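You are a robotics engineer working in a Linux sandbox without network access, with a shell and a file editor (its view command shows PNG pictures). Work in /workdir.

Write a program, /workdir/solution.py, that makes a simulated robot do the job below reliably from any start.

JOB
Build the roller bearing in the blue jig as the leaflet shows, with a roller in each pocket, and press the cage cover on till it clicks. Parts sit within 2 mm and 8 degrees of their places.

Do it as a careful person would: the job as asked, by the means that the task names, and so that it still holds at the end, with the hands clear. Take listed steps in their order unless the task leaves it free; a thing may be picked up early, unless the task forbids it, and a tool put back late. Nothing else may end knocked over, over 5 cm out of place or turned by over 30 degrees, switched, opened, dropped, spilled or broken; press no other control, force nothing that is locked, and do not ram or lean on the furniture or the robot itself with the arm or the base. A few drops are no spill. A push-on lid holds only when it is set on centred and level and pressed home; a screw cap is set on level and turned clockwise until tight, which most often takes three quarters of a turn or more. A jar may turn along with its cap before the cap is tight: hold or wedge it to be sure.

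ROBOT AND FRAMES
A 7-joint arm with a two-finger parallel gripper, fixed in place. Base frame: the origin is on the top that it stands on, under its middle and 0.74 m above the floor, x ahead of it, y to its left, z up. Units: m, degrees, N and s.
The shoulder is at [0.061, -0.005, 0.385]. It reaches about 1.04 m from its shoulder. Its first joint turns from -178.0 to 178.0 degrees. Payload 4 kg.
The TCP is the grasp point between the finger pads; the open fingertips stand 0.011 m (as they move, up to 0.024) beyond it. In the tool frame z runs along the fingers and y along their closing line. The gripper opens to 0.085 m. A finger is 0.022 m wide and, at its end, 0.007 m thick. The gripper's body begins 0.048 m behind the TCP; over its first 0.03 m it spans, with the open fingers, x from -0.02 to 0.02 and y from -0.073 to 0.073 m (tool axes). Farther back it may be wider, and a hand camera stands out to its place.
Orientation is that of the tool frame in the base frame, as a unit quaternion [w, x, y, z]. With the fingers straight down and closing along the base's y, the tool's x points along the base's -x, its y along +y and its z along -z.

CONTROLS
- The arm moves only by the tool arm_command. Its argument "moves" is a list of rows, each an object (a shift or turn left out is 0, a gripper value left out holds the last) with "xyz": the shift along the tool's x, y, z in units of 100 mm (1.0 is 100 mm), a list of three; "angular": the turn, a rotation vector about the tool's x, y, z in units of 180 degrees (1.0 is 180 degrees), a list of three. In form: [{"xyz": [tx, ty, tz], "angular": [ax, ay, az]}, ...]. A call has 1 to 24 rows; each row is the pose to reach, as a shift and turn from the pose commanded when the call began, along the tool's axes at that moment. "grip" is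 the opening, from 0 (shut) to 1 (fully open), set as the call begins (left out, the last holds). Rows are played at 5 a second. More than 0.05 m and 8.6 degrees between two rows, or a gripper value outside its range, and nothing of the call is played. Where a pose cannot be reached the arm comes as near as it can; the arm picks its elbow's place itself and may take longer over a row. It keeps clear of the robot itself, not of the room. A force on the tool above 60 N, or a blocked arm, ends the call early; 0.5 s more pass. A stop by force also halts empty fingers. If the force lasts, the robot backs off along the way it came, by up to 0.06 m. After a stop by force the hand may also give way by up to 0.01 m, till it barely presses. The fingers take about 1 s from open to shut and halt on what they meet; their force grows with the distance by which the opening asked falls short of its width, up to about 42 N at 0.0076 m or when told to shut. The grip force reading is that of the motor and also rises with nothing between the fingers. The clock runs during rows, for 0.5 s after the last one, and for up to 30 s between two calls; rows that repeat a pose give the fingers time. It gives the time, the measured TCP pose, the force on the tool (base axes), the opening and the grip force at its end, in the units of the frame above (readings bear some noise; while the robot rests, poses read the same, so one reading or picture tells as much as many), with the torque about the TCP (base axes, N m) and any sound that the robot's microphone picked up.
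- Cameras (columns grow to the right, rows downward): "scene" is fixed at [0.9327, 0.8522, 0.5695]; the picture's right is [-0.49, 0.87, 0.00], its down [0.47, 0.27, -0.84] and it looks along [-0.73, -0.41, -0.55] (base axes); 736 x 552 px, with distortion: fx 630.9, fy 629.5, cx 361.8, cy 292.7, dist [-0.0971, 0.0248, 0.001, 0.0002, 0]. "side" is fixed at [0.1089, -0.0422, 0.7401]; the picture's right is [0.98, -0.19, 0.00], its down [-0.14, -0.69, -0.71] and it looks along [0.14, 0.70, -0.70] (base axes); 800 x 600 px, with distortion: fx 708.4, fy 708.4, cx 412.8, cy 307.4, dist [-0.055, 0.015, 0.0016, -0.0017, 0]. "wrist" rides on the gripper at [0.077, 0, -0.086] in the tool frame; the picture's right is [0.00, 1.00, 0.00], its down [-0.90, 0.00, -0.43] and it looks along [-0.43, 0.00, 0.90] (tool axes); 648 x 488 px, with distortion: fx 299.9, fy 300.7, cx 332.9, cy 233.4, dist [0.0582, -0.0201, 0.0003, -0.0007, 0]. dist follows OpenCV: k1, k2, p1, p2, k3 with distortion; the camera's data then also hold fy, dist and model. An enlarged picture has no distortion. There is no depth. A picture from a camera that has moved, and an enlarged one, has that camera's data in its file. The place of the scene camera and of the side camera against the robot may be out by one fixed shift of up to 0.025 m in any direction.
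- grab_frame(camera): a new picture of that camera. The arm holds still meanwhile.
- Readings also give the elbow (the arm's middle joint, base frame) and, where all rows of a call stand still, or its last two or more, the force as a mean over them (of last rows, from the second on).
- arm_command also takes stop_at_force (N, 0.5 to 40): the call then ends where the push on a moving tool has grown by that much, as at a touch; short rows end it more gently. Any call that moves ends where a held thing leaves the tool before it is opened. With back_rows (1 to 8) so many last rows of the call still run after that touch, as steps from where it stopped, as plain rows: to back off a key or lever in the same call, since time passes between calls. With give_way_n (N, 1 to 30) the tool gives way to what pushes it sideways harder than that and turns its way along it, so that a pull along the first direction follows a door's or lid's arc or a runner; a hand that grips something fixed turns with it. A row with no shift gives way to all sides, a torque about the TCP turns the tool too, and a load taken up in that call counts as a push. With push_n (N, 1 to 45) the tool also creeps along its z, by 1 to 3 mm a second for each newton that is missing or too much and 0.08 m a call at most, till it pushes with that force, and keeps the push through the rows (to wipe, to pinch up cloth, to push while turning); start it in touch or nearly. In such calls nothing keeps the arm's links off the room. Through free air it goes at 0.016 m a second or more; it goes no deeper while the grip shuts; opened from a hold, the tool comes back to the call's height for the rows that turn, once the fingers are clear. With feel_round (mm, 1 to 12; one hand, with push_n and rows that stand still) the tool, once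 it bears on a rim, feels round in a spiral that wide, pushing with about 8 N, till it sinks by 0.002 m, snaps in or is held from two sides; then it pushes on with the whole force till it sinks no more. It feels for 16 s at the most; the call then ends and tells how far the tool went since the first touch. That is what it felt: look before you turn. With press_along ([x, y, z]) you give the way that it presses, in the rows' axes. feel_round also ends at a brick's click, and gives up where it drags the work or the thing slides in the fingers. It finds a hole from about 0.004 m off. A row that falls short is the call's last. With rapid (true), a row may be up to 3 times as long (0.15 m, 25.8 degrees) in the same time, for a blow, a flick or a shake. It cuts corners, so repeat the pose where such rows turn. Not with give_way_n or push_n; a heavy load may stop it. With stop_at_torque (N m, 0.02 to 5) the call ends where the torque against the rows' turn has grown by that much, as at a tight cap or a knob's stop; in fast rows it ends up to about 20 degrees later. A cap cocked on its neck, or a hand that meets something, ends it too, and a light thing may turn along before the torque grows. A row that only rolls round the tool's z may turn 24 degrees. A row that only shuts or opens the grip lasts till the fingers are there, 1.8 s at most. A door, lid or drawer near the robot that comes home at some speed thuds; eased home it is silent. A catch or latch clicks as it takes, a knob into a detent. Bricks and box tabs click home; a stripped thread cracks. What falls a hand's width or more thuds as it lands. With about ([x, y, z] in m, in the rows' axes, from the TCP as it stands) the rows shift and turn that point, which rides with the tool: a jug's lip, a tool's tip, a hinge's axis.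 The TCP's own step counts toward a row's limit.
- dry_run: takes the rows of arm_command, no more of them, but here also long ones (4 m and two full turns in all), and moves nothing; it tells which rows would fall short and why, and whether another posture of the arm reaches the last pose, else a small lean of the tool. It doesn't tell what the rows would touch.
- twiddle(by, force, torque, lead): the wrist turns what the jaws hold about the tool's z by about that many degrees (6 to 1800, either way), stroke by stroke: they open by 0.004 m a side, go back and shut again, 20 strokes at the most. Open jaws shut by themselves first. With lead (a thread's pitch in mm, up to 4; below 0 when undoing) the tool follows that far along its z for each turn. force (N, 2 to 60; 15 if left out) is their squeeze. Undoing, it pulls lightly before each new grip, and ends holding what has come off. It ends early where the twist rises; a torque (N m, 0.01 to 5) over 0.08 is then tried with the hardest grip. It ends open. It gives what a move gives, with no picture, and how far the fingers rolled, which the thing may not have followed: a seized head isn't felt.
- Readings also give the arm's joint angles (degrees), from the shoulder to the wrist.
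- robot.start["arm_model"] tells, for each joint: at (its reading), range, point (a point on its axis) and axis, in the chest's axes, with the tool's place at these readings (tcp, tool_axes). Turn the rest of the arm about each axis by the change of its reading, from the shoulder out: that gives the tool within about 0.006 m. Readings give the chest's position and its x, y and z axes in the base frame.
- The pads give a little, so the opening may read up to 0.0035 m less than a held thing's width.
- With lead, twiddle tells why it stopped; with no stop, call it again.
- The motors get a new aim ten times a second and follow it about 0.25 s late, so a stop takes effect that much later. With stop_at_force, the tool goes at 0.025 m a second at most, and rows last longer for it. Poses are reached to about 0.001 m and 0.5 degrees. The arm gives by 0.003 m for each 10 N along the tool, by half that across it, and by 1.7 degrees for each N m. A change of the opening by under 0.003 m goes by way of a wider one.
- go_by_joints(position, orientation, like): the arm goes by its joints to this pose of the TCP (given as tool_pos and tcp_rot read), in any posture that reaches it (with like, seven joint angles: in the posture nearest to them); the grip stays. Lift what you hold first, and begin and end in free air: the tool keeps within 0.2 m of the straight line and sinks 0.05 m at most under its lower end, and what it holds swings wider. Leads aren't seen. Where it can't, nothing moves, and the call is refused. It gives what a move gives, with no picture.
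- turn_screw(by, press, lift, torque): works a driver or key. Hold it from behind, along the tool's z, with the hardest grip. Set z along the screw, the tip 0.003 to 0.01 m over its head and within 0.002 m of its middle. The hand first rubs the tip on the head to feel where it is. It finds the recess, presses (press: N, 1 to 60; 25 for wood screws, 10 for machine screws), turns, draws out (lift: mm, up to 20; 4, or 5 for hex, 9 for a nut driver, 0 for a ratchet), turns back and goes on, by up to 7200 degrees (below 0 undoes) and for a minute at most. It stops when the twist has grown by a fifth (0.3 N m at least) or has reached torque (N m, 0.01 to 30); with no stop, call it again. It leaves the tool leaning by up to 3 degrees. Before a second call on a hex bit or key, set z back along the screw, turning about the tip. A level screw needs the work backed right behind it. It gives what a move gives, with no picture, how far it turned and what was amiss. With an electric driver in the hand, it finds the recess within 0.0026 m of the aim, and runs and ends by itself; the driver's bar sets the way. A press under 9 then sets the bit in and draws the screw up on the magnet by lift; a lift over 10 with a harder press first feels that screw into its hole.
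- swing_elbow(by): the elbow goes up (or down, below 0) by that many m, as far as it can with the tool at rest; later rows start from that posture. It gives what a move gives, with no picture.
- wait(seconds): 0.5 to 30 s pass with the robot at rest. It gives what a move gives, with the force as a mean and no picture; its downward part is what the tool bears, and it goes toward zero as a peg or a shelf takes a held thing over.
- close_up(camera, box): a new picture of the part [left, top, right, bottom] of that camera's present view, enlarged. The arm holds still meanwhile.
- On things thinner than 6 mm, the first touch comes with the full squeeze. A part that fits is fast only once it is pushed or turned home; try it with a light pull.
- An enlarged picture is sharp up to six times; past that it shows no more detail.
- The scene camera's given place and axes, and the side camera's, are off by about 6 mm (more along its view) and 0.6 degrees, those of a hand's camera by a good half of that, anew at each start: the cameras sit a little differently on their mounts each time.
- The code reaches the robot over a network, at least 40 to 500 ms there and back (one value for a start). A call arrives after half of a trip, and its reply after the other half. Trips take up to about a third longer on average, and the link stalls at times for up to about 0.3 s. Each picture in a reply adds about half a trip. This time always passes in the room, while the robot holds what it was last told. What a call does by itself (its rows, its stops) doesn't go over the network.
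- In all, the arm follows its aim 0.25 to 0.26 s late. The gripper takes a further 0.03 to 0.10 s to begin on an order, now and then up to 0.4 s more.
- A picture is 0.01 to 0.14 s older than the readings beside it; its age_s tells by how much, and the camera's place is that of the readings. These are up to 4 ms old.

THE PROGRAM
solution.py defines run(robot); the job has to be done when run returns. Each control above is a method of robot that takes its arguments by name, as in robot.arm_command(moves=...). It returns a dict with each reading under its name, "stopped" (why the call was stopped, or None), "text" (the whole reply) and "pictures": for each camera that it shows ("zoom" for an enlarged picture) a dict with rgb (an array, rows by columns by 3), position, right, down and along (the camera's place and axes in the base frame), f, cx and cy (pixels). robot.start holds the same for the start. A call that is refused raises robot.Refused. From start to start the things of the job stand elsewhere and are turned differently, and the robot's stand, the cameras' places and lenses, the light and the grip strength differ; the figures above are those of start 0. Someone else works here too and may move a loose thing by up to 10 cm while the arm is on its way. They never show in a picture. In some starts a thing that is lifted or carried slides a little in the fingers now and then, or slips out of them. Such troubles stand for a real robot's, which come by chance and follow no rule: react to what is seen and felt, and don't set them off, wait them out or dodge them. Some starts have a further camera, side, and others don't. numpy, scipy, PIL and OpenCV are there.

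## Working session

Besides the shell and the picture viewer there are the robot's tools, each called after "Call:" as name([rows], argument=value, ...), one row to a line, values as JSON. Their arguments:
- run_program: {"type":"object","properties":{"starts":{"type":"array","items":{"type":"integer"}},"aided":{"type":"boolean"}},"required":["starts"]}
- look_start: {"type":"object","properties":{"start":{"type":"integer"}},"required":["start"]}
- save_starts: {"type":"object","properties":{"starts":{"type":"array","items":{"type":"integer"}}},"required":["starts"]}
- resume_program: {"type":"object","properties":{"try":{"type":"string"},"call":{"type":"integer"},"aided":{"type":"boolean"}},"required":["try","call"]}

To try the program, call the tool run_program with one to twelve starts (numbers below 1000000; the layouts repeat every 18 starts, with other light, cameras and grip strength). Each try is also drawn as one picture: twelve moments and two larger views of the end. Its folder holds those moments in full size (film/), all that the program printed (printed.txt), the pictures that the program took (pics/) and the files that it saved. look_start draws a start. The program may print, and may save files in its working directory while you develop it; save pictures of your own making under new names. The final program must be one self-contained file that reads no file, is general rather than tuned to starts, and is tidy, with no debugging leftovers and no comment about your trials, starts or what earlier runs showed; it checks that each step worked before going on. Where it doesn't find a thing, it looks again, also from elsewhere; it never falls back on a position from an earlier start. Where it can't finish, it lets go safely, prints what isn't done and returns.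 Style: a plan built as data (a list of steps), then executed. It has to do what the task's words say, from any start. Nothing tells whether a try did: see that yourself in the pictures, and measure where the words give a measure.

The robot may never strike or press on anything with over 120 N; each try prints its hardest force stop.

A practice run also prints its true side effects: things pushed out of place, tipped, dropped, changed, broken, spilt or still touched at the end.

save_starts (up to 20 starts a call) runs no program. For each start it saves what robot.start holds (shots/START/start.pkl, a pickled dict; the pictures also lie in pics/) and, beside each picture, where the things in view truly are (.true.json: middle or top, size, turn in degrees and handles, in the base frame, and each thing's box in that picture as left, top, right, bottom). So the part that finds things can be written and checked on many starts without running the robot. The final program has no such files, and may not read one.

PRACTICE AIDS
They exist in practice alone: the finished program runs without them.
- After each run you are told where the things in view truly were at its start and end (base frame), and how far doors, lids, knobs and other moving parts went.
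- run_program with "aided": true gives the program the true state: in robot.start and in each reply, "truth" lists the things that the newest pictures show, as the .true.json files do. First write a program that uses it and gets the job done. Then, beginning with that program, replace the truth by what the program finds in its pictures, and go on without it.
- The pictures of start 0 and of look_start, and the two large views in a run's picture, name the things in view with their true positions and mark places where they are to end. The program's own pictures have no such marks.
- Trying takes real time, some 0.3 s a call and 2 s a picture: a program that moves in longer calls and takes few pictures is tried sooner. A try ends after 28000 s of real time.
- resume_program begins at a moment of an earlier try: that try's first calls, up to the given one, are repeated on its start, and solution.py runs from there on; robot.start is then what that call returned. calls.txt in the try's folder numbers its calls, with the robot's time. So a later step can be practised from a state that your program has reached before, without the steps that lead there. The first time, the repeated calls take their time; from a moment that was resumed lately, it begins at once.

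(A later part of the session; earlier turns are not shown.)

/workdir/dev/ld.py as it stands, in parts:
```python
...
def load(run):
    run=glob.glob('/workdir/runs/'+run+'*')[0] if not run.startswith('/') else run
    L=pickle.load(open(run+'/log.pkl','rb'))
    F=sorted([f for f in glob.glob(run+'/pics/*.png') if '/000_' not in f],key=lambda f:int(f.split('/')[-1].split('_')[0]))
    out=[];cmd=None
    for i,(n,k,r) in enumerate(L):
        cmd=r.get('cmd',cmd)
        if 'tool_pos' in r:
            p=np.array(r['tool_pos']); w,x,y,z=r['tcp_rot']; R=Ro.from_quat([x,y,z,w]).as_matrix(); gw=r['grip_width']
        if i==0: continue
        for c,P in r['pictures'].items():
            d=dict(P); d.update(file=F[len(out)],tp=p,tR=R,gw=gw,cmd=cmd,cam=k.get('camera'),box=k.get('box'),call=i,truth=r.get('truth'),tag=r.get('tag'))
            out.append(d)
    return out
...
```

```bash
cd /workdir; cat > dev/a_core.py <<'E'
"""Builds the roller bearing in the blue jig: outer ring, cage, eight rollers, inner ring, cover.

The hand camera is calibrated on the jig. Each part is then found, measured from close by, gripped,
measured again in the fingers, lowered into its place under a force guard and checked there.
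Lengths are in metres and angles in radians.
"""
from dataclasses import dataclass, replace
from itertools import combinations, product

import cv2
import numpy as np
from scipy import ndimage
from scipy.optimize import least_squares
from scipy.spatial import cKDTree
from scipy.spatial.transform import Rotation

MM = 0.001
DEG = np.pi / 180
X, Y, Z = np.eye(3)


class Trouble(Exception):
    """An attempt did not work out."""


# ---------------------------------------------------------------- geometry

def norm(v):
    return np.linalg.norm(v, axis=-1)


def unit(v):
    return v / np.maximum(norm(v), 1e-12)[..., None]


def wrap(angle, period=2 * np.pi):
    return (angle + period / 2) % period - period / 2


def heading(angle):
    """The level unit vector (or vectors) at this angle."""
    return np.stack([np.cos(angle), np.sin(angle), np.zeros(np.shape(angle))], -1)


def bearing_of(v):
    return np.arctan2(v[..., 1], v[..., 0])


def at_height(point, z):
    return np.array([point[0], point[1], z])


def apart(a, b):
    """Distance as seen from above."""
    return norm((a - b)[..., :2])


def turn(vector):
    return Rotation.from_rotvec(vector).as_matrix()


def swing(a, b):
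    """The smallest rotation vector that takes the unit vector a to b."""
    axis = np.cross(a, b)
    return unit(axis) * np.arctan2(norm(axis), a @ b)


def tool_axes(yaw, tilt=0.0):
    """Fingers down and the camera towards yaw; tilt swings the fingertips that way."""
    return turn(yaw * Z) @ turn(-tilt * Y) @ np.diag([1.0, -1.0, -1.0])


def lean_and_yaw(axes):
    lean = swing(-Z, axes[:, 2])
    return lean, bearing_of(turn(-lean) @ axes[:, 0])


# ---------------------------------------------------------------- the arm

FULL_OPENING = 85 * MM
FINGER_HALF_WIDTH = 11 * MM


def fingertip(opening):
    """How far the fingertips stand beyond the TCP: they ride on a parallelogram linkage."""
    return np.sqrt((57.5 * MM) ** 2 - (opening / 2 - 5.5 * MM) ** 2) - 33.1 * MM


def hand_boxes(opening):
    """The hand as boxes (lowest corner, highest corner) in the tool frame; the fingers come first."""
    pad, tip = opening / 2 / MM, fingertip(opening) / MM
    finger = [((-11, pad, tip - 16), (11, pad + 7.5, tip)),
              ((-11, pad, tip - 38), (11, pad + 15, tip - 16)),
              ((-20, max(pad - 12, 0), -78), (20, min(pad + 45, 73), tip - 38))]
    boxes = []
    for (x0, y0, z0), (x1, y1, z1) in finger:
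        boxes += [((x0, y0, z0), (x1, y1, z1)), ((x0, -y1, z0), (x1, -y0, z1))]
    boxes += [((-22, -45, -78), (22, 45, -48)),
              ((-42, -45, -150), (42, 45, -78)),
              ((-60, -22, -135), (-30, 22, -82)),
              ((65, -16, -122), (103, 16, -80)),
              ((40, -48, -185), (88, 48, -135)),
              ((-48, -48, -350), (48, 48, -150))]
    return np.array(boxes) * MM


class Arm:
    """Moves the tool to poses in the base frame and keeps the latest readings."""

    def __init__(self, robot):
        self.robot = robot
        model = robot.start["arm_model"]
        chest = np.array(robot.start["chest position"])
        shoulder, elbow, wrist = (np.array(model["point"][i]) for i in (1, 3, 5))
        self.shoulder = chest + shoulder @ np.array(robot.start["chest axes"])
        self.hand_length = norm(wrist - model["tcp"])
        upper, lower = norm(elbow - shoulder), norm(wrist - elbow)
        bends = np.array([model["range"][3][1] - 5, model["range"][3][0] + 16]) * DEG
        self.span = np.sqrt(upper ** 2 + lower ** 2 + 2 * upper * lower * np.cos(bends))
        self.read(robot.start)
        self.aim, self.aim_axes = self.position, self.axes

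    def read(self, reply):
        w, x, y, z = reply["tcp_rot"]
        self.position = np.array(reply["tool_pos"])
        self.axes = Rotation.from_quat([x, y, z, w]).as_matrix()
        self.opening = reply["grip_width"]
        self.reply = reply
        return reply

    def azimuth(self, point):
        return bearing_of(point - self.shoulder)

    def overreach(self, point, axes):
        """How much too far from the shoulder (below zero: too near) the wrist would be."""
        distance = norm(point - self.hand_length * axes[:, 2] - self.shoulder)
        return distance - np.clip(distance, *self.span)

    def roll(self, point, axes):
        """About what the last joint reads at this pose."""
        return wrap(lean_and_yaw(axes)[1] - self.azimuth(point))

    def reaches(self, point, axes):
        return self.overreach(point, axes) == 0 and abs(self.roll(point, axes)) < 140 * DEG

    def leaned(self, point, axes, ahead=0.0):
        """The pose with `point` so far ahead of the TCP, leaned no more than the reach demands."""
        outward = np.cross(heading(self.azimuth(point)), Z)
        for _ in range(70):
            excess = self.overreach(point - ahead * axes[:, 2], axes)
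            if excess == 0:
                break
            axes = turn(np.sign(excess) * DEG * outward) @ axes
        return point - ahead * axes[:, 2], axes

    def rows(self, poses):
        back = self.aim_axes.T
        return [{"xyz": (back @ (point - self.aim) * 10).tolist(),
                 "angular": (Rotation.from_matrix(back @ axes).as_rotvec() / np.pi).tolist()}
                for point, axes in poses]

    def path(self, goals, step):
        """Poses along straight lines through the goals, never rolling through the wrist's stop."""
        point, axes = self.aim, self.aim_axes
        joint = self.reply["joint angles"][6] * DEG
        roll = joint + wrap(self.roll(point, axes) - joint)
        poses = []
        for goal, goal_axes in goals:
            (lean, yaw), (goal_lean, _) = lean_and_yaw(axes), lean_and_yaw(goal_axes)
            goal_roll = self.roll(goal, goal_axes)
            spin = goal_roll - roll + wrap(self.azimuth(goal) - self.azimuth(point))
            count = int(max(norm(goal - point) / step, abs(spin) / (8 * DEG))) + 1
            while True:
                leg = [self.leaned(point + t * (goal - point),
                                   turn(lean + t * (goal_lean - lean)) @ tool_axes(yaw + t * spin))
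                       for t in np.arange(1, count) / count] + [(goal, goal_axes)]
                turns = Rotation.from_matrix([axes] + [a for _, a in leg])
                if (turns[1:] * turns[:-1].inv()).magnitude().max() < 8.4 * DEG or count > 150:
                    break
                count += 1 + count // 8
            poses += leg
            point, axes, roll = goal, goal_axes, goal_roll
        return poses

    def play(self, poses, **options):
        """Plays the poses; tells whether all were played."""
        for first in range(0, len(poses), 24):
            chunk = poses[first:first + 24]
            reply = self.read(self.robot.arm_command(moves=self.rows(chunk), **options))
            self.aim, self.aim_axes = chunk[-1]
            if reply["stopped"] or "push_n" in options:
                self.aim, self.aim_axes = self.position, self.axes
                return not reply["stopped"]
            # The commanded pose is not reported, so its estimate is drawn towards the readings.
            slant = Rotation.from_matrix(self.axes @ self.aim_axes.T).as_rotvec()
            self.aim = self.aim + 0.3 * (self.position - self.aim)
            self.aim_axes = turn(0.3 * slant) @ self.aim_axes
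        return True

    def move(self, *goals, step=45 * MM, opening=None):
        """Goes through free air."""
        options = {} if opening is None else {"grip": min(opening / FULL_OPENING, 1.0)}
        if not self.play(self.path(goals, step), **options):
            raise Trouble(f"the arm was stopped ({self.reply['stopped']})")
        if norm(self.position - goals[-1][0]) > 8 * MM:
            self.aim, self.aim_axes = self.position, self.axes
            raise Trouble("the arm fell short of its pose")

    def travel(self, point, axes, height, **options):
        """Goes to the pose, crossing the bench with the TCP no lower than `height`."""
        goals = [(point, axes)]
        if point[2] < height - 5 * MM:
            goals.insert(0, self.leaned(at_height(point, height), axes))
        if self.aim[2] < height - 5 * MM:
            goals.insert(0, self.leaned(at_height(self.aim, height), self.aim_axes))
        self.move(*goals, **options)

    def feel(self, point, step=1.5 * MM, force=4.0):
        """Goes slowly to the point and stops at a touch; tells whether the way was free."""
        count = int(norm(point - self.aim) / step) + 1
        line = np.linspace(self.aim, point, count + 1)[1:]
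        return self.play([(p, self.aim_axes) for p in line], stop_at_force=force)

    def grip(self, opening):
        self.read(self.robot.arm_command(moves=[{"xyz": [0, 0, 0]}], grip=min(opening / FULL_OPENING, 1.0)))


# ---------------------------------------------------------------- cameras

class View:
    """A picture without distortion, the pose of its camera, and which pixels show the room."""

    def __init__(self, picture, position=None, axes=None):
        self.position = np.array(picture["position"]) if position is None else position
        self.axes = camera_axes(picture) if axes is None else axes
        self.focal = np.array([picture["f"], picture.get("fy", picture["f"])])
        self.centre = np.array([picture["cx"], picture["cy"]])
        self.rgb = np.asarray(picture["rgb"], np.float32)
        self.valid = np.ones(self.rgb.shape[:2], np.float32)
        if picture.get("dist") is not None:
            matrix = np.vstack([np.column_stack([np.diag(self.focal), self.centre]), Z])
            self.rgb, self.valid = (cv2.undistort(image, matrix, np.array(picture["dist"], float))
                                    for image in (self.rgb, self.valid))

    def project(self, points):
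        local = (points - self.position) @ self.axes
        return local[..., :2] / np.maximum(local[..., 2:], MM) * self.focal + self.centre

    def rays(self, pixels):
        flat = (pixels - self.centre) / self.focal
        return unit(flat @ self.axes[:, :2].T + self.axes[:, 2])

    def on_plane(self, pixels, z):
        rays = self.rays(pixels)
        return self.position + rays * (z - self.position[2]) / np.minimum(rays[..., 2:], -0.01)

    def pixel_size(self, point):
        return (point - self.position) @ self.axes[:, 2] / self.focal[0]

    def hide(self, corners):
        """Marks what lies behind the hull of these points as not seen."""
        pixels = np.clip(self.project(corners), -2e4, 2e4).astype(np.int32)
        cv2.fillConvexPoly(self.valid, cv2.convexHull(pixels), 0)

    def sample(self, points):
        """The colours at a two-dimensional array of points, and which of the points are seen."""
        pixels = np.clip(self.project(points), -9, 9999).astype(np.float32)
        colours = cv2.remap(self.rgb, pixels, None, cv2.INTER_LINEAR, borderMode=cv2.BORDER_REPLICATE)
        return colours, cv2.remap(self.valid, pixels, None, cv2.INTER_LINEAR) > 0.99


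def camera_axes(picture):
    return Rotation.from_matrix(np.column_stack([picture[k] for k in ("right", "down", "along")])).as_matrix()


def level_grid(centre, half, step):
    """A level square of points round the centre; columns run along x and rows along y."""
    line = np.arange(-round(half / step), round(half / step) + 1) * step
    return centre + line[None, :, None] * X + line[:, None, None] * Y


class HandCamera:
    """The wrist camera, placed by the tool's readings and its own mount."""

    def __init__(self, arm):
        self.arm = arm
        self.lens = arm.robot.start["pictures"]["wrist"]
        self.offset = (self.lens["position"] - arm.position) @ arm.axes
        self.mount = arm.axes.T @ camera_axes(self.lens)

    def placed(self, picture):
        arm = self.arm
        view = View(picture, arm.position + arm.axes @ self.offset, arm.axes @ self.mount)
        for low, high in hand_boxes(arm.opening)[:7]:
            corners = np.array(list(product(*zip(low - 0.7 * MM, high + 0.7 * MM))))
            view.hide(arm.position + corners @ arm.axes.T)
        return view

    def whole(self):
        return self.placed(self.arm.robot.grab_frame(camera="wrist")["pictures"]["wrist"])

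    def close_up(self, point, radius):
        """An enlarged picture of what lies within the radius of the point."""
        view = self.placed(self.lens)
        size = np.array(view.valid.shape[::-1])
        half = size * np.clip(radius / view.pixel_size(point) / size[1], 1 / 12, 0.49)
        middle = np.clip(view.project(point), half, size - half)
        box = [int(v) for v in (*(middle - half), *(middle + half))]
        return self.placed(self.arm.robot.close_up(camera="wrist", box=box)["pictures"]["zoom"])

E
cat > dev/b_jig.py <<'E'

# ---------------------------------------------------------------- the jig

JIG_PLATE = np.array([150, 110, 8]) * MM
JIG_MARKS = np.array([[0, 0, 24.8], [64, 44, 11], [-64, 44, 11], [-64, -44, 11], [64, -44, 11]]) * MM
MARK_RADII = np.array([13.0, 7.0, 7.0, 7.0, 7.0]) * MM


@dataclass
class Slab:
    """A rectangular thing that lies flat on the bench."""
    centre: np.ndarray
    yaw: float
    size: np.ndarray

    def place(self, points):
        return self.centre + points @ turn(self.yaw * Z).T


def blueness(rgb):
    return (rgb[..., 2] - rgb[..., 0]) / (rgb[..., 2] + rgb[..., 0] + 30)


def blue_plates(view):
    """Blue patches about as large as the jig, each with how far its size is off."""
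    step = 2 * MM
    grid = level_grid(10 * MM * Z, 0.95, step)
    colours, seen = view.sample(grid)
    blue = blueness(colours)
    plates = []
    for level in (0.2, 0.28, 0.36):
        mask = seen & (blue > np.median(blue[seen]) + level)
        mask = cv2.morphologyEx(mask.astype(np.uint8), cv2.MORPH_OPEN, np.ones((3, 3), np.uint8))
        for outline in cv2.findContours(mask, cv2.RETR_EXTERNAL, cv2.CHAIN_APPROX_SIMPLE)[0]:
            (column, row), sides, angle = cv2.minAreaRect(outline)
            if min(sides) * step < 0.06:
                continue
            misfit = np.abs(np.log(np.sort(sides)[::-1] * step / JIG_PLATE[:2])).sum()
            misfit += 1 - cv2.contourArea(outline) / np.prod(sides)
            centre = at_height(grid[0, 0] + step * (column * X + row * Y), 0.0)
            plates.append((misfit, Slab(centre, (angle + 90 * (sides[0] < sides[1])) * DEG, JIG_PLATE)))
    return sorted((plate for plate in plates if plate[0] < 0.9), key=lambda plate: plate[0])


def find_mark(view, point, radius):
    """The pixel at the middle of a bolt head or the peg: a patch near the point that is not blue."""
    step = 0.2 * MM
    grid = level_grid(point, radius + 14 * MM, step)
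    colours, seen = view.sample(grid)
    blue = blueness(cv2.GaussianBlur(colours, (0, 0), 1.0))
    plate = np.percentile(blue, 75)
    solid = cv2.morphologyEx((blue < 0.5 * plate).astype(np.uint8), cv2.MORPH_OPEN,
                             cv2.getStructuringElement(cv2.MORPH_ELLIPSE, (21, 21)))
    count, labels = cv2.connectedComponents(solid)
    found = []
    for label in range(1, count):
        patch = labels == label
        middle = grid[patch].mean(0)
        size = np.sqrt(patch.sum() / np.pi) * step
        whole = seen[patch].all() and patch[1:-1, 1:-1].sum() == patch.sum()
        if whole and abs(size / radius - 1) < 0.2 and apart(grid[patch], middle).max() < 1.3 * size:
            found.append(middle)
    return view.project(min(found, key=lambda middle: apart(middle, point))) if found else None


def calibrate(camera, views, jig):
    """Corrects the camera's mount and the views by the jig's five marks; returns the jig."""
    sightings = []
    for view in views:
        peg = find_mark(view, jig.place(JIG_MARKS[0]), MARK_RADII[0])
        shift = 0 if peg is None else view.on_plane(peg, JIG_MARKS[0, 2]) - jig.place(JIG_MARKS[0])
        for mark, radius in zip(JIG_MARKS, MARK_RADII):
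            pixel = find_mark(view, jig.place(mark) + shift, radius)
            if pixel is not None:
                sightings.append((view, mark, (pixel - view.centre) / view.focal))
    if len(sightings) < 2 * len(views):
        raise Trouble("the jig's peg and bolts were not seen")

    def moved(change):
        return replace(jig, centre=jig.centre + at_height(change[6:8], 0.0), yaw=jig.yaw + change[8])

    def errors(change):
        misses = []
        for view, mark, flat in sightings:
            local = ((moved(change).place(mark) - view.position) @ view.axes - change[:3]) @ turn(change[3:6])
            misses.append((local[:2] - flat * local[2]) / (0.15 * MM))
        return np.concatenate([*misses, change[:3] / (4 * MM), change[3:6] / (0.5 * DEG)])

    fit = least_squares(errors, np.zeros(9), loss="soft_l1", x_scale=MM)
    fit = least_squares(errors, fit.x, loss="cauchy", f_scale=1.5, x_scale=MM)
    debug("calib", len(sightings), fit.x[:3] / MM, fit.x[3:6] / DEG, np.median(np.abs(fit.fun)) * 0.15, moved(fit.x).centre / MM, moved(fit.x).yaw / DEG)
    if np.median(np.abs(fit.fun)) > 2.5:
        raise Trouble("the views of the jig do not agree")
    camera.offset = camera.offset + camera.mount @ fit.x[:3]
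    camera.mount = camera.mount @ turn(fit.x[3:6])
    return moved(fit.x)

E
cat > dev/z_dev.py <<'E'

# ---- development only
import pickle, traceback
np.set_printoptions(suppress=True, linewidth=200, precision=2)
_LOG = []
_VIEWS = []
_N = [0, 0]
def debug(*a):
    _LOG.append(f"[{_N[0]}|v{len(_VIEWS)}] " + " ".join(f"{x:.2f}" if isinstance(x, (float, np.floating)) else str(x) for x in a))
def tag(**k):
    _VIEWS[-1].update(k)
class Rec:
    def __init__(s, robot):
        s.r = robot; s.start = robot.start; s.Refused = robot.Refused; s.log = [('start', {}, s.strip(robot.start))]
    def strip(s, r):
        d = dict(r); d['pictures'] = {c: {k: v for k, v in p.items() if k != 'rgb'} for c, p in (r.get('pictures') or {}).items()}; return d
    def __getattr__(s, n):
        f = getattr(s.r, n)
        def g(**k):
            r = f(**k); s.log.append((n, k, s.strip(r))); _N[0] += 1
            for c, p in s.log[-1][2]['pictures'].items():
                _VIEWS.append(dict(picture=p, call=_N[0], truth=r.get('truth'), camera=k.get('camera')))
            if n == 'arm_command':
                extra = r['text'].split('chest axes')[1].split('\n')[1:]
                extra += [l for l in r['text'].split('chest axes')[0].split('\n') if l.split(':')[0] not in ('time_s','tool_pos','tcp_rot','force','wrist_torque','grip_width','grip_force','joint angles','elbow',"joints allow a turn about the tool's z of",'chest position','')]
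                extra = [e[:40] if 'as much as was asked' in e else e for e in extra]
                if extra: debug('  reply:', extra, r['tool_pos'], r['force'])
            return r
        return g
_placed = HandCamera.placed
def _placed2(self, picture):
    v = _placed(self, picture)
    if picture is not self.lens:
        _VIEWS[-1].update(tp=self.arm.position, tR=self.arm.axes, opening=self.arm.opening, offset=self.offset, mount=self.mount)
    return v
HandCamera.placed = _placed2
_run = run
def run(robot):
    robot = Rec(robot)
    try:
        _run(robot)
    except Exception:
        debug(traceback.format_exc()); print(traceback.format_exc()[-600:])
    finally:
        pickle.dump(robot.log, open('log.pkl', 'wb')); pickle.dump(_VIEWS, open('views.pkl', 'wb'))
        open('debug.txt', 'w').write('\n'.join(_LOG) + '\n')
E
cat > dev/e3.py <<'E'
def overview(arm, camera, point, height=0.32):
    axes = tool_axes(arm.azimuth(point), 12 * DEG)
    p, axes = arm.leaned(point, axes, height)
    arm.move(arm.leaned(at_height(p, height), axes))
    return camera.whole()
def run(robot):
    arm = Arm(robot); cam = HandCamera(arm)
    c = sorted([p for pic in robot.start['pictures'].values() for p in blue_plates(View(pic))], key=lambda p: p[0])
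    debug([(round(m,2), s.centre) for m, s in c[:8]])
    arm.move((at_height(arm.aim, 0.34), arm.aim_axes))
    v = overview(arm, cam, c[0][1].centre); tag(kind='first')
    c = blue_plates(v); debug([(round(m,2), s.centre, s.yaw/DEG) for m, s in c[:8]])
    jig = c[0][1]; views = []
    a = arm.azimuth(jig.centre)
    for roll, ahead, tilt in ((0, .2, 0), (90, .11, 0), (30, .085, 0), (-30, .1, 18), (-90, .11, 0)):
        arm.move(arm.leaned(at_height(jig.centre, 0.02), tool_axes(a + roll * DEG, tilt * DEG), ahead))
        views.append(cam.close_up(at_height(jig.centre, 0.01), 0.095)); tag(kind='calib', jig=(jig.centre, jig.yaw))
    jig = calibrate(cam, views, jig)
    arm.move(arm.leaned(at_height(arm.aim, 0.32), tool_axes(a)))
    truth = {}
    def note(r):
        for t in r: truth[(t['name'], tuple(t['centre']))] = t
    note(robot.start['truth'])
    for k in range(7):
        p = jig.centre + (0.27 * heading(a + (k - 1) * 60 * DEG) if k else 0)
        if apart(p, arm.shoulder) < 0.25: p = at_height(arm.shoulder, 0) + 0.25 * heading(arm.azimuth(p))
        overview(arm, cam, p); tag(kind='survey', jig=(jig.centre, jig.yaw)); note(_VIEWS[-1]['truth'])
    arm.move(arm.leaned(at_height(jig.centre, 0.32), tool_axes(a)))
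    T = [t for t in truth.values() if t['name'] in ('steel roller', 'outer ring', 'inner ring', 'brass cage', 'bronze cage cover')]
    T.sort(key=lambda t: np.hypot(*t['centre'][:2]))
    for t in T:
        p = np.array(t['centre'])
        try:
            q, axes = arm.leaned(p, tool_axes(arm.azimuth(p)), 0.1)
            side = axes[:, 1] * np.sign(axes[:, 1] @ (jig.centre - p))
            for s in (0.06, 0):
                arm.travel(*arm.leaned(q + s * side, axes), 0.1)
                cam.close_up(p, t['size'][0] / 2 + 0.025); tag(kind='close', thing=t)
        except Trouble as e:
            debug(t, e, arm.reply['joint angles'])
E
cat dev/a_core.py dev/b_jig.py dev/e3.py dev/z_dev.py > solution.py; python3 - <<'E'
import pickle,glob
from solution import *
for s in [0,1,2,3,4,5,7,8,9,10,11,12,13,14,15,16,17]:
    d=pickle.load(open(f'shots/{s}/start.pkl','rb'))
    o=[]
    for c,p in d['pictures'].items():
        P=blue_plates(View(p))
        other=[m for m,q in P if apart(q.centre,P[0][1].centre)>0.04]
        o.append(f"{c} {P[0][0]:.2f} {P[0][1].centre[:2]} next {other[0] if other else 9:.2f}" if P else c+' -')
    print(s,' | '.join(o))
E
```

```text
0 scene 0.16 [0.2 0.5] next 0.61 | wrist - | side 0.10 [0.21 0.51] next 0.80
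1 scene 0.13 [ 0.41 -0.17] next 0.56 | wrist 0.09 [ 0.4  -0.18] next 9.00 | side 0.03 [ 0.4  -0.18] next 9.00
2 scene 0.24 [0.51 0.23] next 0.55 | wrist 0.84 [0.5 0.2] next 9.00 | side 0.10 [0.51 0.23] next 9.00
3 scene 0.25 [ 0.34 -0.23] next 0.44 | wrist 0.11 [ 0.34 -0.24] next 9.00 | side 0.27 [ 0.35 -0.21] next 0.38
4 scene 0.10 [ 0.45 -0.25] next 0.59 | wrist 0.03 [ 0.45 -0.24] next 0.67 | side 0.06 [ 0.44 -0.24] next 9.00
5 scene 0.23 [0.48 0.24] next 0.59 | wrist 0.68 [0.49 0.22] next 9.00 | side 0.73 [0.45 0.24] next 9.00
7 scene 0.08 [ 0.46 -0.23] next 0.55 | wrist 0.03 [ 0.45 -0.24] next 9.00 | side 0.07 [ 0.46 -0.24] next 9.00
8 scene 0.12 [0.41 0.21] next 0.76 | wrist 0.01 [0.4  0.21] next 0.81 | side 0.00 [0.41 0.2 ] next 9.00
9 scene 0.15 [ 0.35 -0.17] next 0.66 | wrist 0.54 [ 0.36 -0.18] next 9.00 | side 0.21 [ 0.33 -0.16] next 0.65
10 scene 0.44 [0.49 0.26] next 9.00 | wrist 0.10 [0.5  0.21] next 0.70 | side 0.07 [0.5  0.22] next 9.00
11 scene 0.13 [ 0.39 -0.21] next 0.73 | wrist 0.03 [ 0.4  -0.24] next 9.00 | side 0.01 [ 0.4  -0.22] next 9.00
12 scene 0.22 [0.3  0.22] next 0.50 | wrist - | side 0.38 [0.28 0.23] next 0.83
13 scene 0.16 [ 0.38 -0.23] next 0.68 | wrist 0.37 [ 0.4  -0.24] next 9.00 | side 0.02 [ 0.4  -0.24] next 9.00
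14 scene 0.23 [ 0.41 -0.19] next 0.59 | wrist 0.70 [ 0.44 -0.19] next 9.00 | side 0.08 [ 0.4  -0.17] next 0.86
15 scene 0.09 [0.48 0.21] next 0.90 | wrist 0.07 [0.5  0.22] next 9.00 | side 0.05 [0.48 0.21] next 9.00
16 scene 0.06 [0.5  0.23] next 0.72 | wrist 0.05 [0.5  0.22] next 0.76 | side 0.05 [0.48 0.22] next 9.00
17 scene 0.28 [ 0.44 -0.2 ] next 0.54 | wrist 0.09 [ 0.45 -0.23] next 0.55 | side 0.06 [ 0.44 -0.22] next 9.00
```

Call:
run_program(starts=[0,15,8], aided=true)

```text
start 0: the program ran to its end; ended at 16 s after 13 calls; force stops 0; side effects: none; picture: runs/005_start0/film.png
truly, at the start (base frame, m): outer ring middle [0.136, 0.333, 0.014], turned -136.0 degrees; brass cage middle [0.046, 0.544, 0.012], turned 118.0 degrees; steel roller middle [0.092, 0.458, 0.01], turned -121.0 degrees; steel roller middle [0.176, 0.393, 0.01], turned 24.0 degrees; steel roller middle [0.226, 0.642, 0.01], turned -65.0 degrees; steel roller middle [0.198, 0.692, 0.01], turned -75.0 degrees; steel roller middle [0.447, 0.564, 0.01], turned 104.0 degrees; steel roller middle [0.416, 0.65, 0.01], turned 90.0 degrees; steel roller middle [0.195, 0.626, 0.007], turned -85.0 degrees; steel roller middle [0.401, 0.798, 0.01], turned 90.0 degrees; inner ring middle [0.007, 0.384, 0.017], turned 150.0 degrees; bronze cage cover middle [0.45, 0.734, 0.017], turned 81.0 degrees; drilled beech board middle [0.383, 0.555, 0.008], turned 71.0 degrees
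truly, at the end (base frame, m): outer ring middle [0.136, 0.333, 0.014], turned -136.0 degrees; brass cage middle [0.046, 0.544, 0.012], turned 118.0 degrees; steel roller middle [0.092, 0.458, 0.01], turned -121.0 degrees; steel roller middle [0.176, 0.393, 0.01], turned 24.0 degrees; steel roller middle [0.226, 0.642, 0.01], turned -65.0 degrees; steel roller middle [0.198, 0.692, 0.01], turned -75.0 degrees; steel roller middle [0.447, 0.564, 0.01], turned 104.0 degrees; steel roller middle [0.416, 0.65, 0.01], turned 90.0 degrees; steel roller middle [0.195, 0.626, 0.007], turned -85.0 degrees; steel roller middle [0.401, 0.798, 0.01], turned 90.0 degrees; inner ring middle [0.007, 0.384, 0.017], turned 150.0 degrees; bronze cage cover middle [0.45, 0.734, 0.017], turned 81.0 degrees; drilled beech board middle [0.383, 0.555, 0.008], turned 71.0 degrees; leaflet middle [-0.08, 0.705, 0.133], turned 58.0 degrees; ribbed beech block middle [0.45, 0.734, 0.007], turned 81.0 degrees; bronze guide bush middle [-0.11, 0.233, 0.013], turned 45.0 degrees
Traceback (most recent call last):
  File "solution.py", line 488, in run
    _run(robot)
    ~~~~^^^^^^^
  File "solution.py", line 425, in run
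    jig = calibrate(cam, views, jig)
  File "solution.py", line 387, in calibrate
    raise Trouble("the jig's peg and bolts were not seen")
<run_path>.Trouble: the jig's peg and bolts were not seen

start 15: the program ran to its end; ended at 20 s after 13 calls; force stops 0; side effects: none; picture: runs/005_start15/film.png
truly, at the start (base frame, m): outer ring middle [0.316, 0.204, 0.014], turned -141.0 degrees; brass cage middle [0.333, 0.368, 0.012], turned 144.0 degrees; steel roller middle [0.753, 0.137, 0.01], turned 56.0 degrees; steel roller middle [0.605, 0.355, 0.01], turned -176.0 degrees; steel roller middle [0.859, 0.188, 0.01], turned 91.0 degrees; steel roller middle [0.941, 0.275, 0.01], turned 16.0 degrees; steel roller middle [0.719, 0.107, 0.01], turned -2.0 degrees; steel roller middle [0.393, 0.296, 0.01], turned -29.0 degrees; steel roller middle [0.537, 0.145, 0.01], turned 150.0 degrees; steel roller middle [0.644, 0.301, 0.01], turned 36.0 degrees; inner ring middle [0.217, 0.047, 0.017], turned 37.0 degrees; bronze cage cover middle [0.9, 0.154, 0.017], turned -22.0 degrees; leaflet middle [0.547, 0.562, 0.133], turned 5.0 degrees; bronze guide bush middle [0.087, 0.242, 0.013], turned 0.0 degrees; drilled beech board middle [0.71, 0.212, 0.008], turned 0.0 degrees
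truly, at the end (base frame, m): outer ring middle [0.316, 0.204, 0.014], turned -141.0 degrees; brass cage middle [0.333, 0.368, 0.012], turned 144.0 degrees; steel roller middle [0.753, 0.137, 0.01], turned 56.0 degrees; steel roller middle [0.605, 0.355, 0.01], turned -176.0 degrees; steel roller middle [0.859, 0.188, 0.01], turned 91.0 degrees; steel roller middle [0.941, 0.275, 0.01], turned 16.0 degrees; steel roller middle [0.719, 0.107, 0.01], turned -2.0 degrees; steel roller middle [0.393, 0.296, 0.01], turned -29.0 degrees; steel roller middle [0.537, 0.145, 0.01], turned 150.0 degrees; steel roller middle [0.644, 0.301, 0.01], turned 36.0 degrees; inner ring middle [0.217, 0.047, 0.017], turned 37.0 degrees; bronze cage cover middle [0.9, 0.154, 0.017], turned -22.0 degrees; drilled beech board middle [0.71, 0.212, 0.008], turned 0.0 degrees; leaflet middle [0.547, 0.562, 0.133], turned 5.0 degrees; ribbed beech block middle [0.9, 0.154, 0.007], turned -22.0 degrees; bronze guide bush middle [0.087, 0.242, 0.013], turned 0.0 degrees
Traceback (most recent call last):
  File "solution.py", line 488, in run
    _run(robot)
    ~~~~^^^^^^^
  File "solution.py", line 425, in run
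    jig = calibrate(cam, views, jig)
  File "solution.py", line 387, in calibrate
    raise Trouble("the jig's peg and bolts were not seen")
<run_path>.Trouble: the jig's peg and bolts were not seen

start 8: the program ran to its end; ended at 18 s after 13 calls; force stops 0; side effects: none; picture: runs/005_start8/film.png
truly, at the start (base frame, m): outer ring middle [0.471, 0.345, 0.014], turned -50.0 degrees; brass cage middle [0.28, 0.364, 0.012], turned 167.0 degrees; steel roller middle [0.584, 0.306, 0.01], turned 91.0 degrees; steel roller middle [0.701, 0.24, 0.01], turned 66.0 degrees; steel roller middle [0.835, 0.256, 0.01], turned -71.0 degrees; steel roller middle [0.626, 0.095, 0.01], turned 101.0 degrees; steel roller middle [0.372, 0.147, 0.007], turned 177.0 degrees; steel roller middle [0.673, 0.286, 0.01], turned -5.0 degrees; steel roller middle [0.711, 0.303, 0.01], turned 33.0 degrees; steel roller middle [0.491, 0.165, 0.01], turned 11.0 degrees; inner ring middle [0.285, 0.204, 0.017], turned -151.0 degrees; bronze cage cover middle [0.798, 0.13, 0.017], turned -18.0 degrees; drilled beech board middle [0.6, 0.202, 0.008], turned -3.0 degrees; leaflet middle [0.364, 0.552, 0.133], turned -9.0 degrees
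truly, at the end (base frame, m): outer ring middle [0.471, 0.345, 0.014], turned -50.0 degrees; brass cage middle [0.28, 0.364, 0.012], turned 167.0 degrees; steel roller middle [0.584, 0.306, 0.01], turned 91.0 degrees; steel roller middle [0.701, 0.24, 0.01], turned 66.0 degrees; steel roller middle [0.835, 0.256, 0.01], turned -71.0 degrees; steel roller middle [0.626, 0.095, 0.01], turned 101.0 degrees; steel roller middle [0.372, 0.147, 0.007], turned 177.0 degrees; steel roller middle [0.673, 0.286, 0.01], turned -5.0 degrees; steel roller middle [0.711, 0.303, 0.01], turned 33.0 degrees; steel roller middle [0.491, 0.165, 0.01], turned 11.0 degrees; inner ring middle [0.285, 0.204, 0.017], turned -151.0 degrees; bronze cage cover middle [0.798, 0.13, 0.017], turned -18.0 degrees; drilled beech board middle [0.6, 0.202, 0.008], turned -3.0 degrees; leaflet middle [0.364, 0.552, 0.133], turned -9.0 degrees; ribbed beech block middle [0.798, 0.13, 0.007], turned -18.0 degrees
Traceback (most recent call last):
  File "solution.py", line 488, in run
    _run(robot)
    ~~~~^^^^^^^
  File "solution.py", line 425, in run
    jig = calibrate(cam, views, jig)
  File "solution.py", line 387, in calibrate
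    raise Trouble("the jig's peg and bolts were not seen")
<run_path>.Trouble: the jig's peg and bolts were not seen
```

```bash
cd /workdir; ls runs; cat runs/00[5-7]*/debug.txt | cut -c1-330
```

```text
002_start0
003_start0
004_start0
005_start0
005_start15
005_start8
[0|v0] [(np.float64(0.1), array([0.21, 0.51, 0.  ])), (np.float64(0.12), array([0.21, 0.51, 0.  ])), (np.float64(0.16), array([0.2, 0.5, 0. ])), (np.float64(0.2), array([0.2, 0.5, 0. ])), (np.float64(0.51), array([0.22, 0.51, 0.  ])), (np.float64(0.61), array([-0.05,  0.79,  0.  ])), (np.float64(0.8), array([0.06, 0.87, 0.  ])),
[3|v1] [(np.float64(0.03), array([0.2 , 0.51, 0.  ]), 45.0), (np.float64(0.06), array([0.2 , 0.51, 0.  ]), 45.0), (np.float64(0.1), array([0.2 , 0.51, 0.  ]), 45.0)]
[13|v6] Traceback (most recent call last):
  File "solution.py", line 488, in run
    _run(robot)
    ~~~~^^^^^^^
  File "solution.py", line 425, in run
    jig = calibrate(cam, views, jig)
  File "solution.py", line 387, in calibrate
    raise Trouble("the jig's peg and bolts were not seen")
<run_path>.Trouble: the jig's peg and bolts were not seen

[0|v0] [(np.float64(0.05), array([0.48, 0.21, 0.  ])), (np.float64(0.07), array([0.5 , 0.22, 0.  ])), (np.float64(0.09), array([0.48, 0.21, 0.  ])), (np.float64(0.12), array([0.5 , 0.22, 0.  ])), (np.float64(0.2), array([0.48, 0.21, 0.  ])), (np.float64(0.23), array([0.5 , 0.22, 0.  ])), (np.float64(0.9), array([0.7 , 0.55, 0.  
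[3|v1] [(np.float64(0.06), array([0.5 , 0.22, 0.  ]), 180.0), (np.float64(0.09), array([0.5 , 0.22, 0.  ]), 180.0), (np.float64(0.16), array([0.5 , 0.22, 0.  ]), 180.0)]
[13|v6] Traceback (most recent call last):
  File "solution.py", line 488, in run
    _run(robot)
    ~~~~^^^^^^^
  File "solution.py", line 425, in run
    jig = calibrate(cam, views, jig)
  File "solution.py", line 387, in calibrate
    raise Trouble("the jig's peg and bolts were not seen")
<run_path>.Trouble: the jig's peg and bolts were not seen

[0|v0] [(np.float64(0.0), array([0.41, 0.2 , 0.  ])), (np.float64(0.01), array([0.4 , 0.21, 0.  ])), (np.float64(0.05), array([0.41, 0.2 , 0.  ])), (np.float64(0.06), array([0.41, 0.21, 0.  ])), (np.float64(0.11), array([0.4 , 0.21, 0.  ])), (np.float64(0.12), array([0.41, 0.21, 0.  ])), (np.float64(0.13), array([0.41, 0.21, 0. 
[3|v1] [(np.float64(0.02), array([0.39, 0.22, 0.  ]), 180.0), (np.float64(0.07), array([0.39, 0.22, 0.  ]), 180.0), (np.float64(0.22), array([0.39, 0.22, 0.  ]), 180.0)]
[13|v6] Traceback (most recent call last):
  File "solution.py", line 488, in run
    _run(robot)
    ~~~~^^^^^^^
  File "solution.py", line 425, in run
    jig = calibrate(cam, views, jig)
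  File "solution.py", line 387, in calibrate
    raise Trouble("the jig's peg and bolts were not seen")
<run_path>.Trouble: the jig's peg and bolts were not seen
```

```bash
cd /workdir; cat > dev/off.py <<'E'
import sys,pickle,glob,os
import numpy as np, cv2
src=''.join(open(f).read() for f in sorted(glob.glob('/workdir/dev/[a-y]_*.py')))
open('/tmp/sol_off.py','w').write(src+'\nVERB=[True]\ndef debug(*a):\n    if VERB[0]: print(*a)\ndef tag(**k): pass\n')
sys.path.insert(0,'/tmp'); sys.dont_write_bytecode=True
from sol_off import *
import sol_off
np.set_printoptions(suppress=True,linewidth=200,precision=2)
def load(run):
    run='/workdir/runs/'+run
    V=pickle.load(open(run+'/views.pkl','rb'))
    F=sorted([f for f in glob.glob(run+'/pics/*.png') if '/000_' not in f],key=lambda f:int(f.split('/')[-1].split('_')[0]))
    F=F[len(F)-len(V):]
    for i,(v,f) in enumerate(zip(V,F)): v['file']=f; v['n']=i+1; v['run']=run.split('/')[-1]
    return V
class FA: pass
def fcam(d,ref=None):
    ref=ref or d
    c=HandCamera.__new__(HandCamera); a=FA(); a.position=d['tp']; a.axes=d['tR']; a.opening=d['opening']; c.arm=a; c.offset=ref['offset']; c.mount=ref['mount']; return c
def mk(d,ref=None):
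    p=dict(d['picture']); p['rgb']=cv2.imread(d['file'])[:,:,::-1].copy()
    if 'tp' not in d: return View(p)
    return fcam(d,ref).placed(p)
def mont(ims,cols,out='/tmp/a.png',w=None):
    ims=[np.clip(i,0,255).astype(np.uint8) for i in ims]
    ims=[np.dstack([i]*3) if i.ndim==2 else i for i in ims]
    h0,w0=ims[0].shape[:2]; w=w or w0
    ims=[cv2.resize(i,(w,h0*w//w0),interpolation=cv2.INTER_AREA) for i in ims]
    while len(ims)%cols: ims.append(ims[0]*0)
    cv2.imwrite(out,np.vstack([np.hstack(ims[i:i+cols]) for i in range(0,len(ims),cols)])[:,:,::-1])
def label(im,t,s=0.6):
    im=np.ascontiguousarray(np.clip(im,0,255).astype(np.uint8)); cv2.putText(im,t,(3,int(28*s)),0,s,(255,255,0),1 if s<0.9 else 2); return im
E
cat > /tmp/c.py <<'E'
import sys; sys.path.insert(0,'dev')
from off import *
ims=[]
for r in ('005_start0','005_start15'):
  for d in load(r):
    if d['kind']=='calib':
        v=mk(d); g=level_grid(at_height(d['jig'][0],.011),.095,.0005); c,s=v.sample(g); c[~s]*=0.5
        j=Slab(*d['jig'],JIG_PLATE)
        print([find_mark(v,j.place(m),r) is not None for m,r in zip(JIG_MARKS,MARK_RADII)])
        ims.append(c)
mont(ims,5)
E
python3 /tmp/c.py
```

```text
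[True, False, False, False, False]
[True, False, False, False, False]
[True, False, False, False, False]
[True, False, False, False, False]
[True, False, False, False, False]
[True, False, False, False, False]
[True, False, False, False, False]
[True, False, False, False, False]
[True, False, False, False, False]
[True, False, False, False, False]
```

View /tmp/a.png

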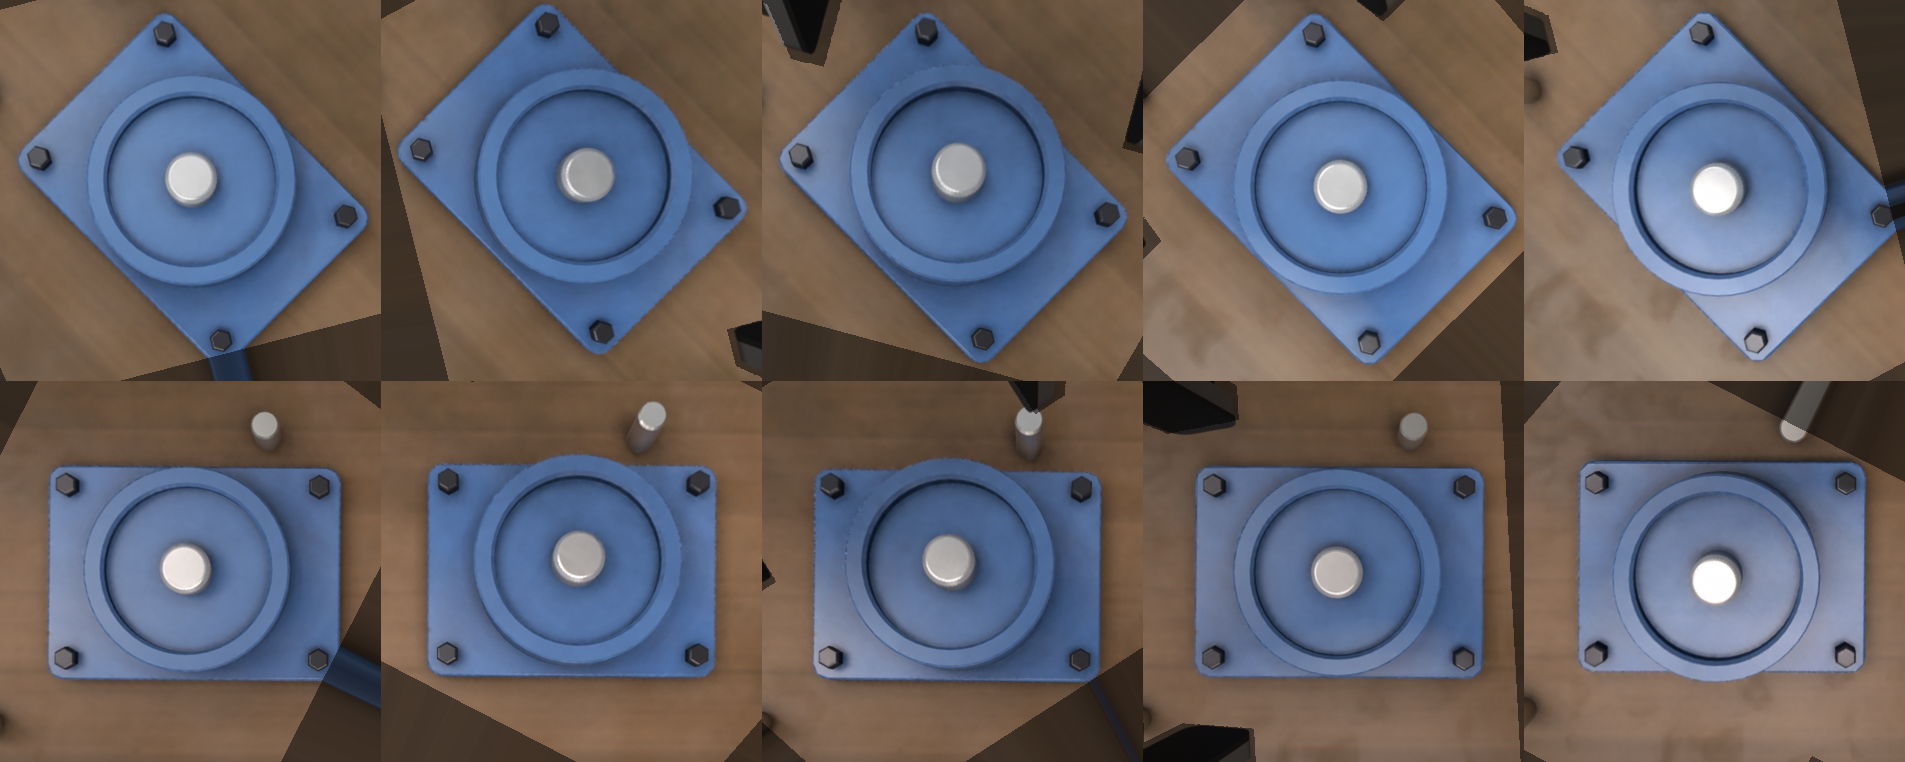

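```bash
cd /workdir; sed -i 's/MARK_RADII = .*/MARK_RADII = np.array([12.8, 5.7, 5.7, 5.7, 5.7]) * MM/' dev/b_jig.py; cat > dev/t_calib.py.txt <<'E'
import sys; sys.path.insert(0,'dev')
from off import *
for r in sys.argv[1:]:
    r=r.split('/')[-1]
    D=[d for d in load(r) if d.get('kind')=='calib']; V=[mk(d) for d in D]; c=fcam(D[0]); j=Slab(*D[0]['jig'],JIG_PLATE)
    print(r,end=' ')
    try: j=calibrate(c,V,j)
    except Trouble as e: print(e); continue
    V=[mk(d,dict(offset=c.offset,mount=c.mount)) for d in D]
    o=[]
    for m,rad in zip(JIG_MARKS,MARK_RADII):
        A=np.zeros((3,3));b=np.zeros(3)
        for v in V:
            p=find_mark(v,j.place(m),rad)
            if p is not None:
                d=v.rays(p); P=np.eye(3)-np.outer(d,d); A+=P; b+=P@v.position
        o.append((np.linalg.lstsq(A,b)[0]-j.centre)@turn(j.yaw*Z)/MM)
    print('    ',np.ravel(o))
E
python3 dev/t_calib.py.txt runs/005*
```

```text
005_start0 calib 24 [0.01 2.81 2.49] [0.33 0.61 0.26] 0.12709523934375946 [200.11 507.13   0.  ] 45.2184903282643
     [ -0.05   0.27  25.6   64.07  44.08  11.5  -64.13  44.11  10.94 -64.22 -44.06  10.42  64.06 -44.28  10.44]
005_start15 calib 25 [ 0.63  1.27 -3.74] [0.17 0.19 0.16] 0.12508411820551582 [500.07 217.04   0.  ] 180.27421660979095
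     [  0.05  -0.11  24.95  64.02  44.09  10.78 -64.17  44.28   9.68 -64.11 -44.06  10.63  63.89 -43.94  11.45]
005_start8 calib 24 [ 0.07 -2.64  1.49] [ 0.57  0.49 -0.15] 0.11635012950536941 [399.7  217.16   0.  ] 180.3435478105956
     [  0.03  -0.08  25.17  64.    44.04  11.04 -64.16  44.19  10.31 -64.21 -43.97  10.73  63.91 -44.04  11.24]
```

```bash
cd /workdir; sed -i 's/for roll, ahead, tilt in .*/for roll, ahead, tilt in ((0, .2, 0), (90, .13, 0), (90, .045, 0), (30, .085, -15), (-30, .1, 22), (-90, .045, 0), (-90, .13, 0)):/' dev/e3.py; cat dev/a_core.py dev/b_jig.py dev/e3.py dev/z_dev.py > solution.py
```

```text
(no output)
```

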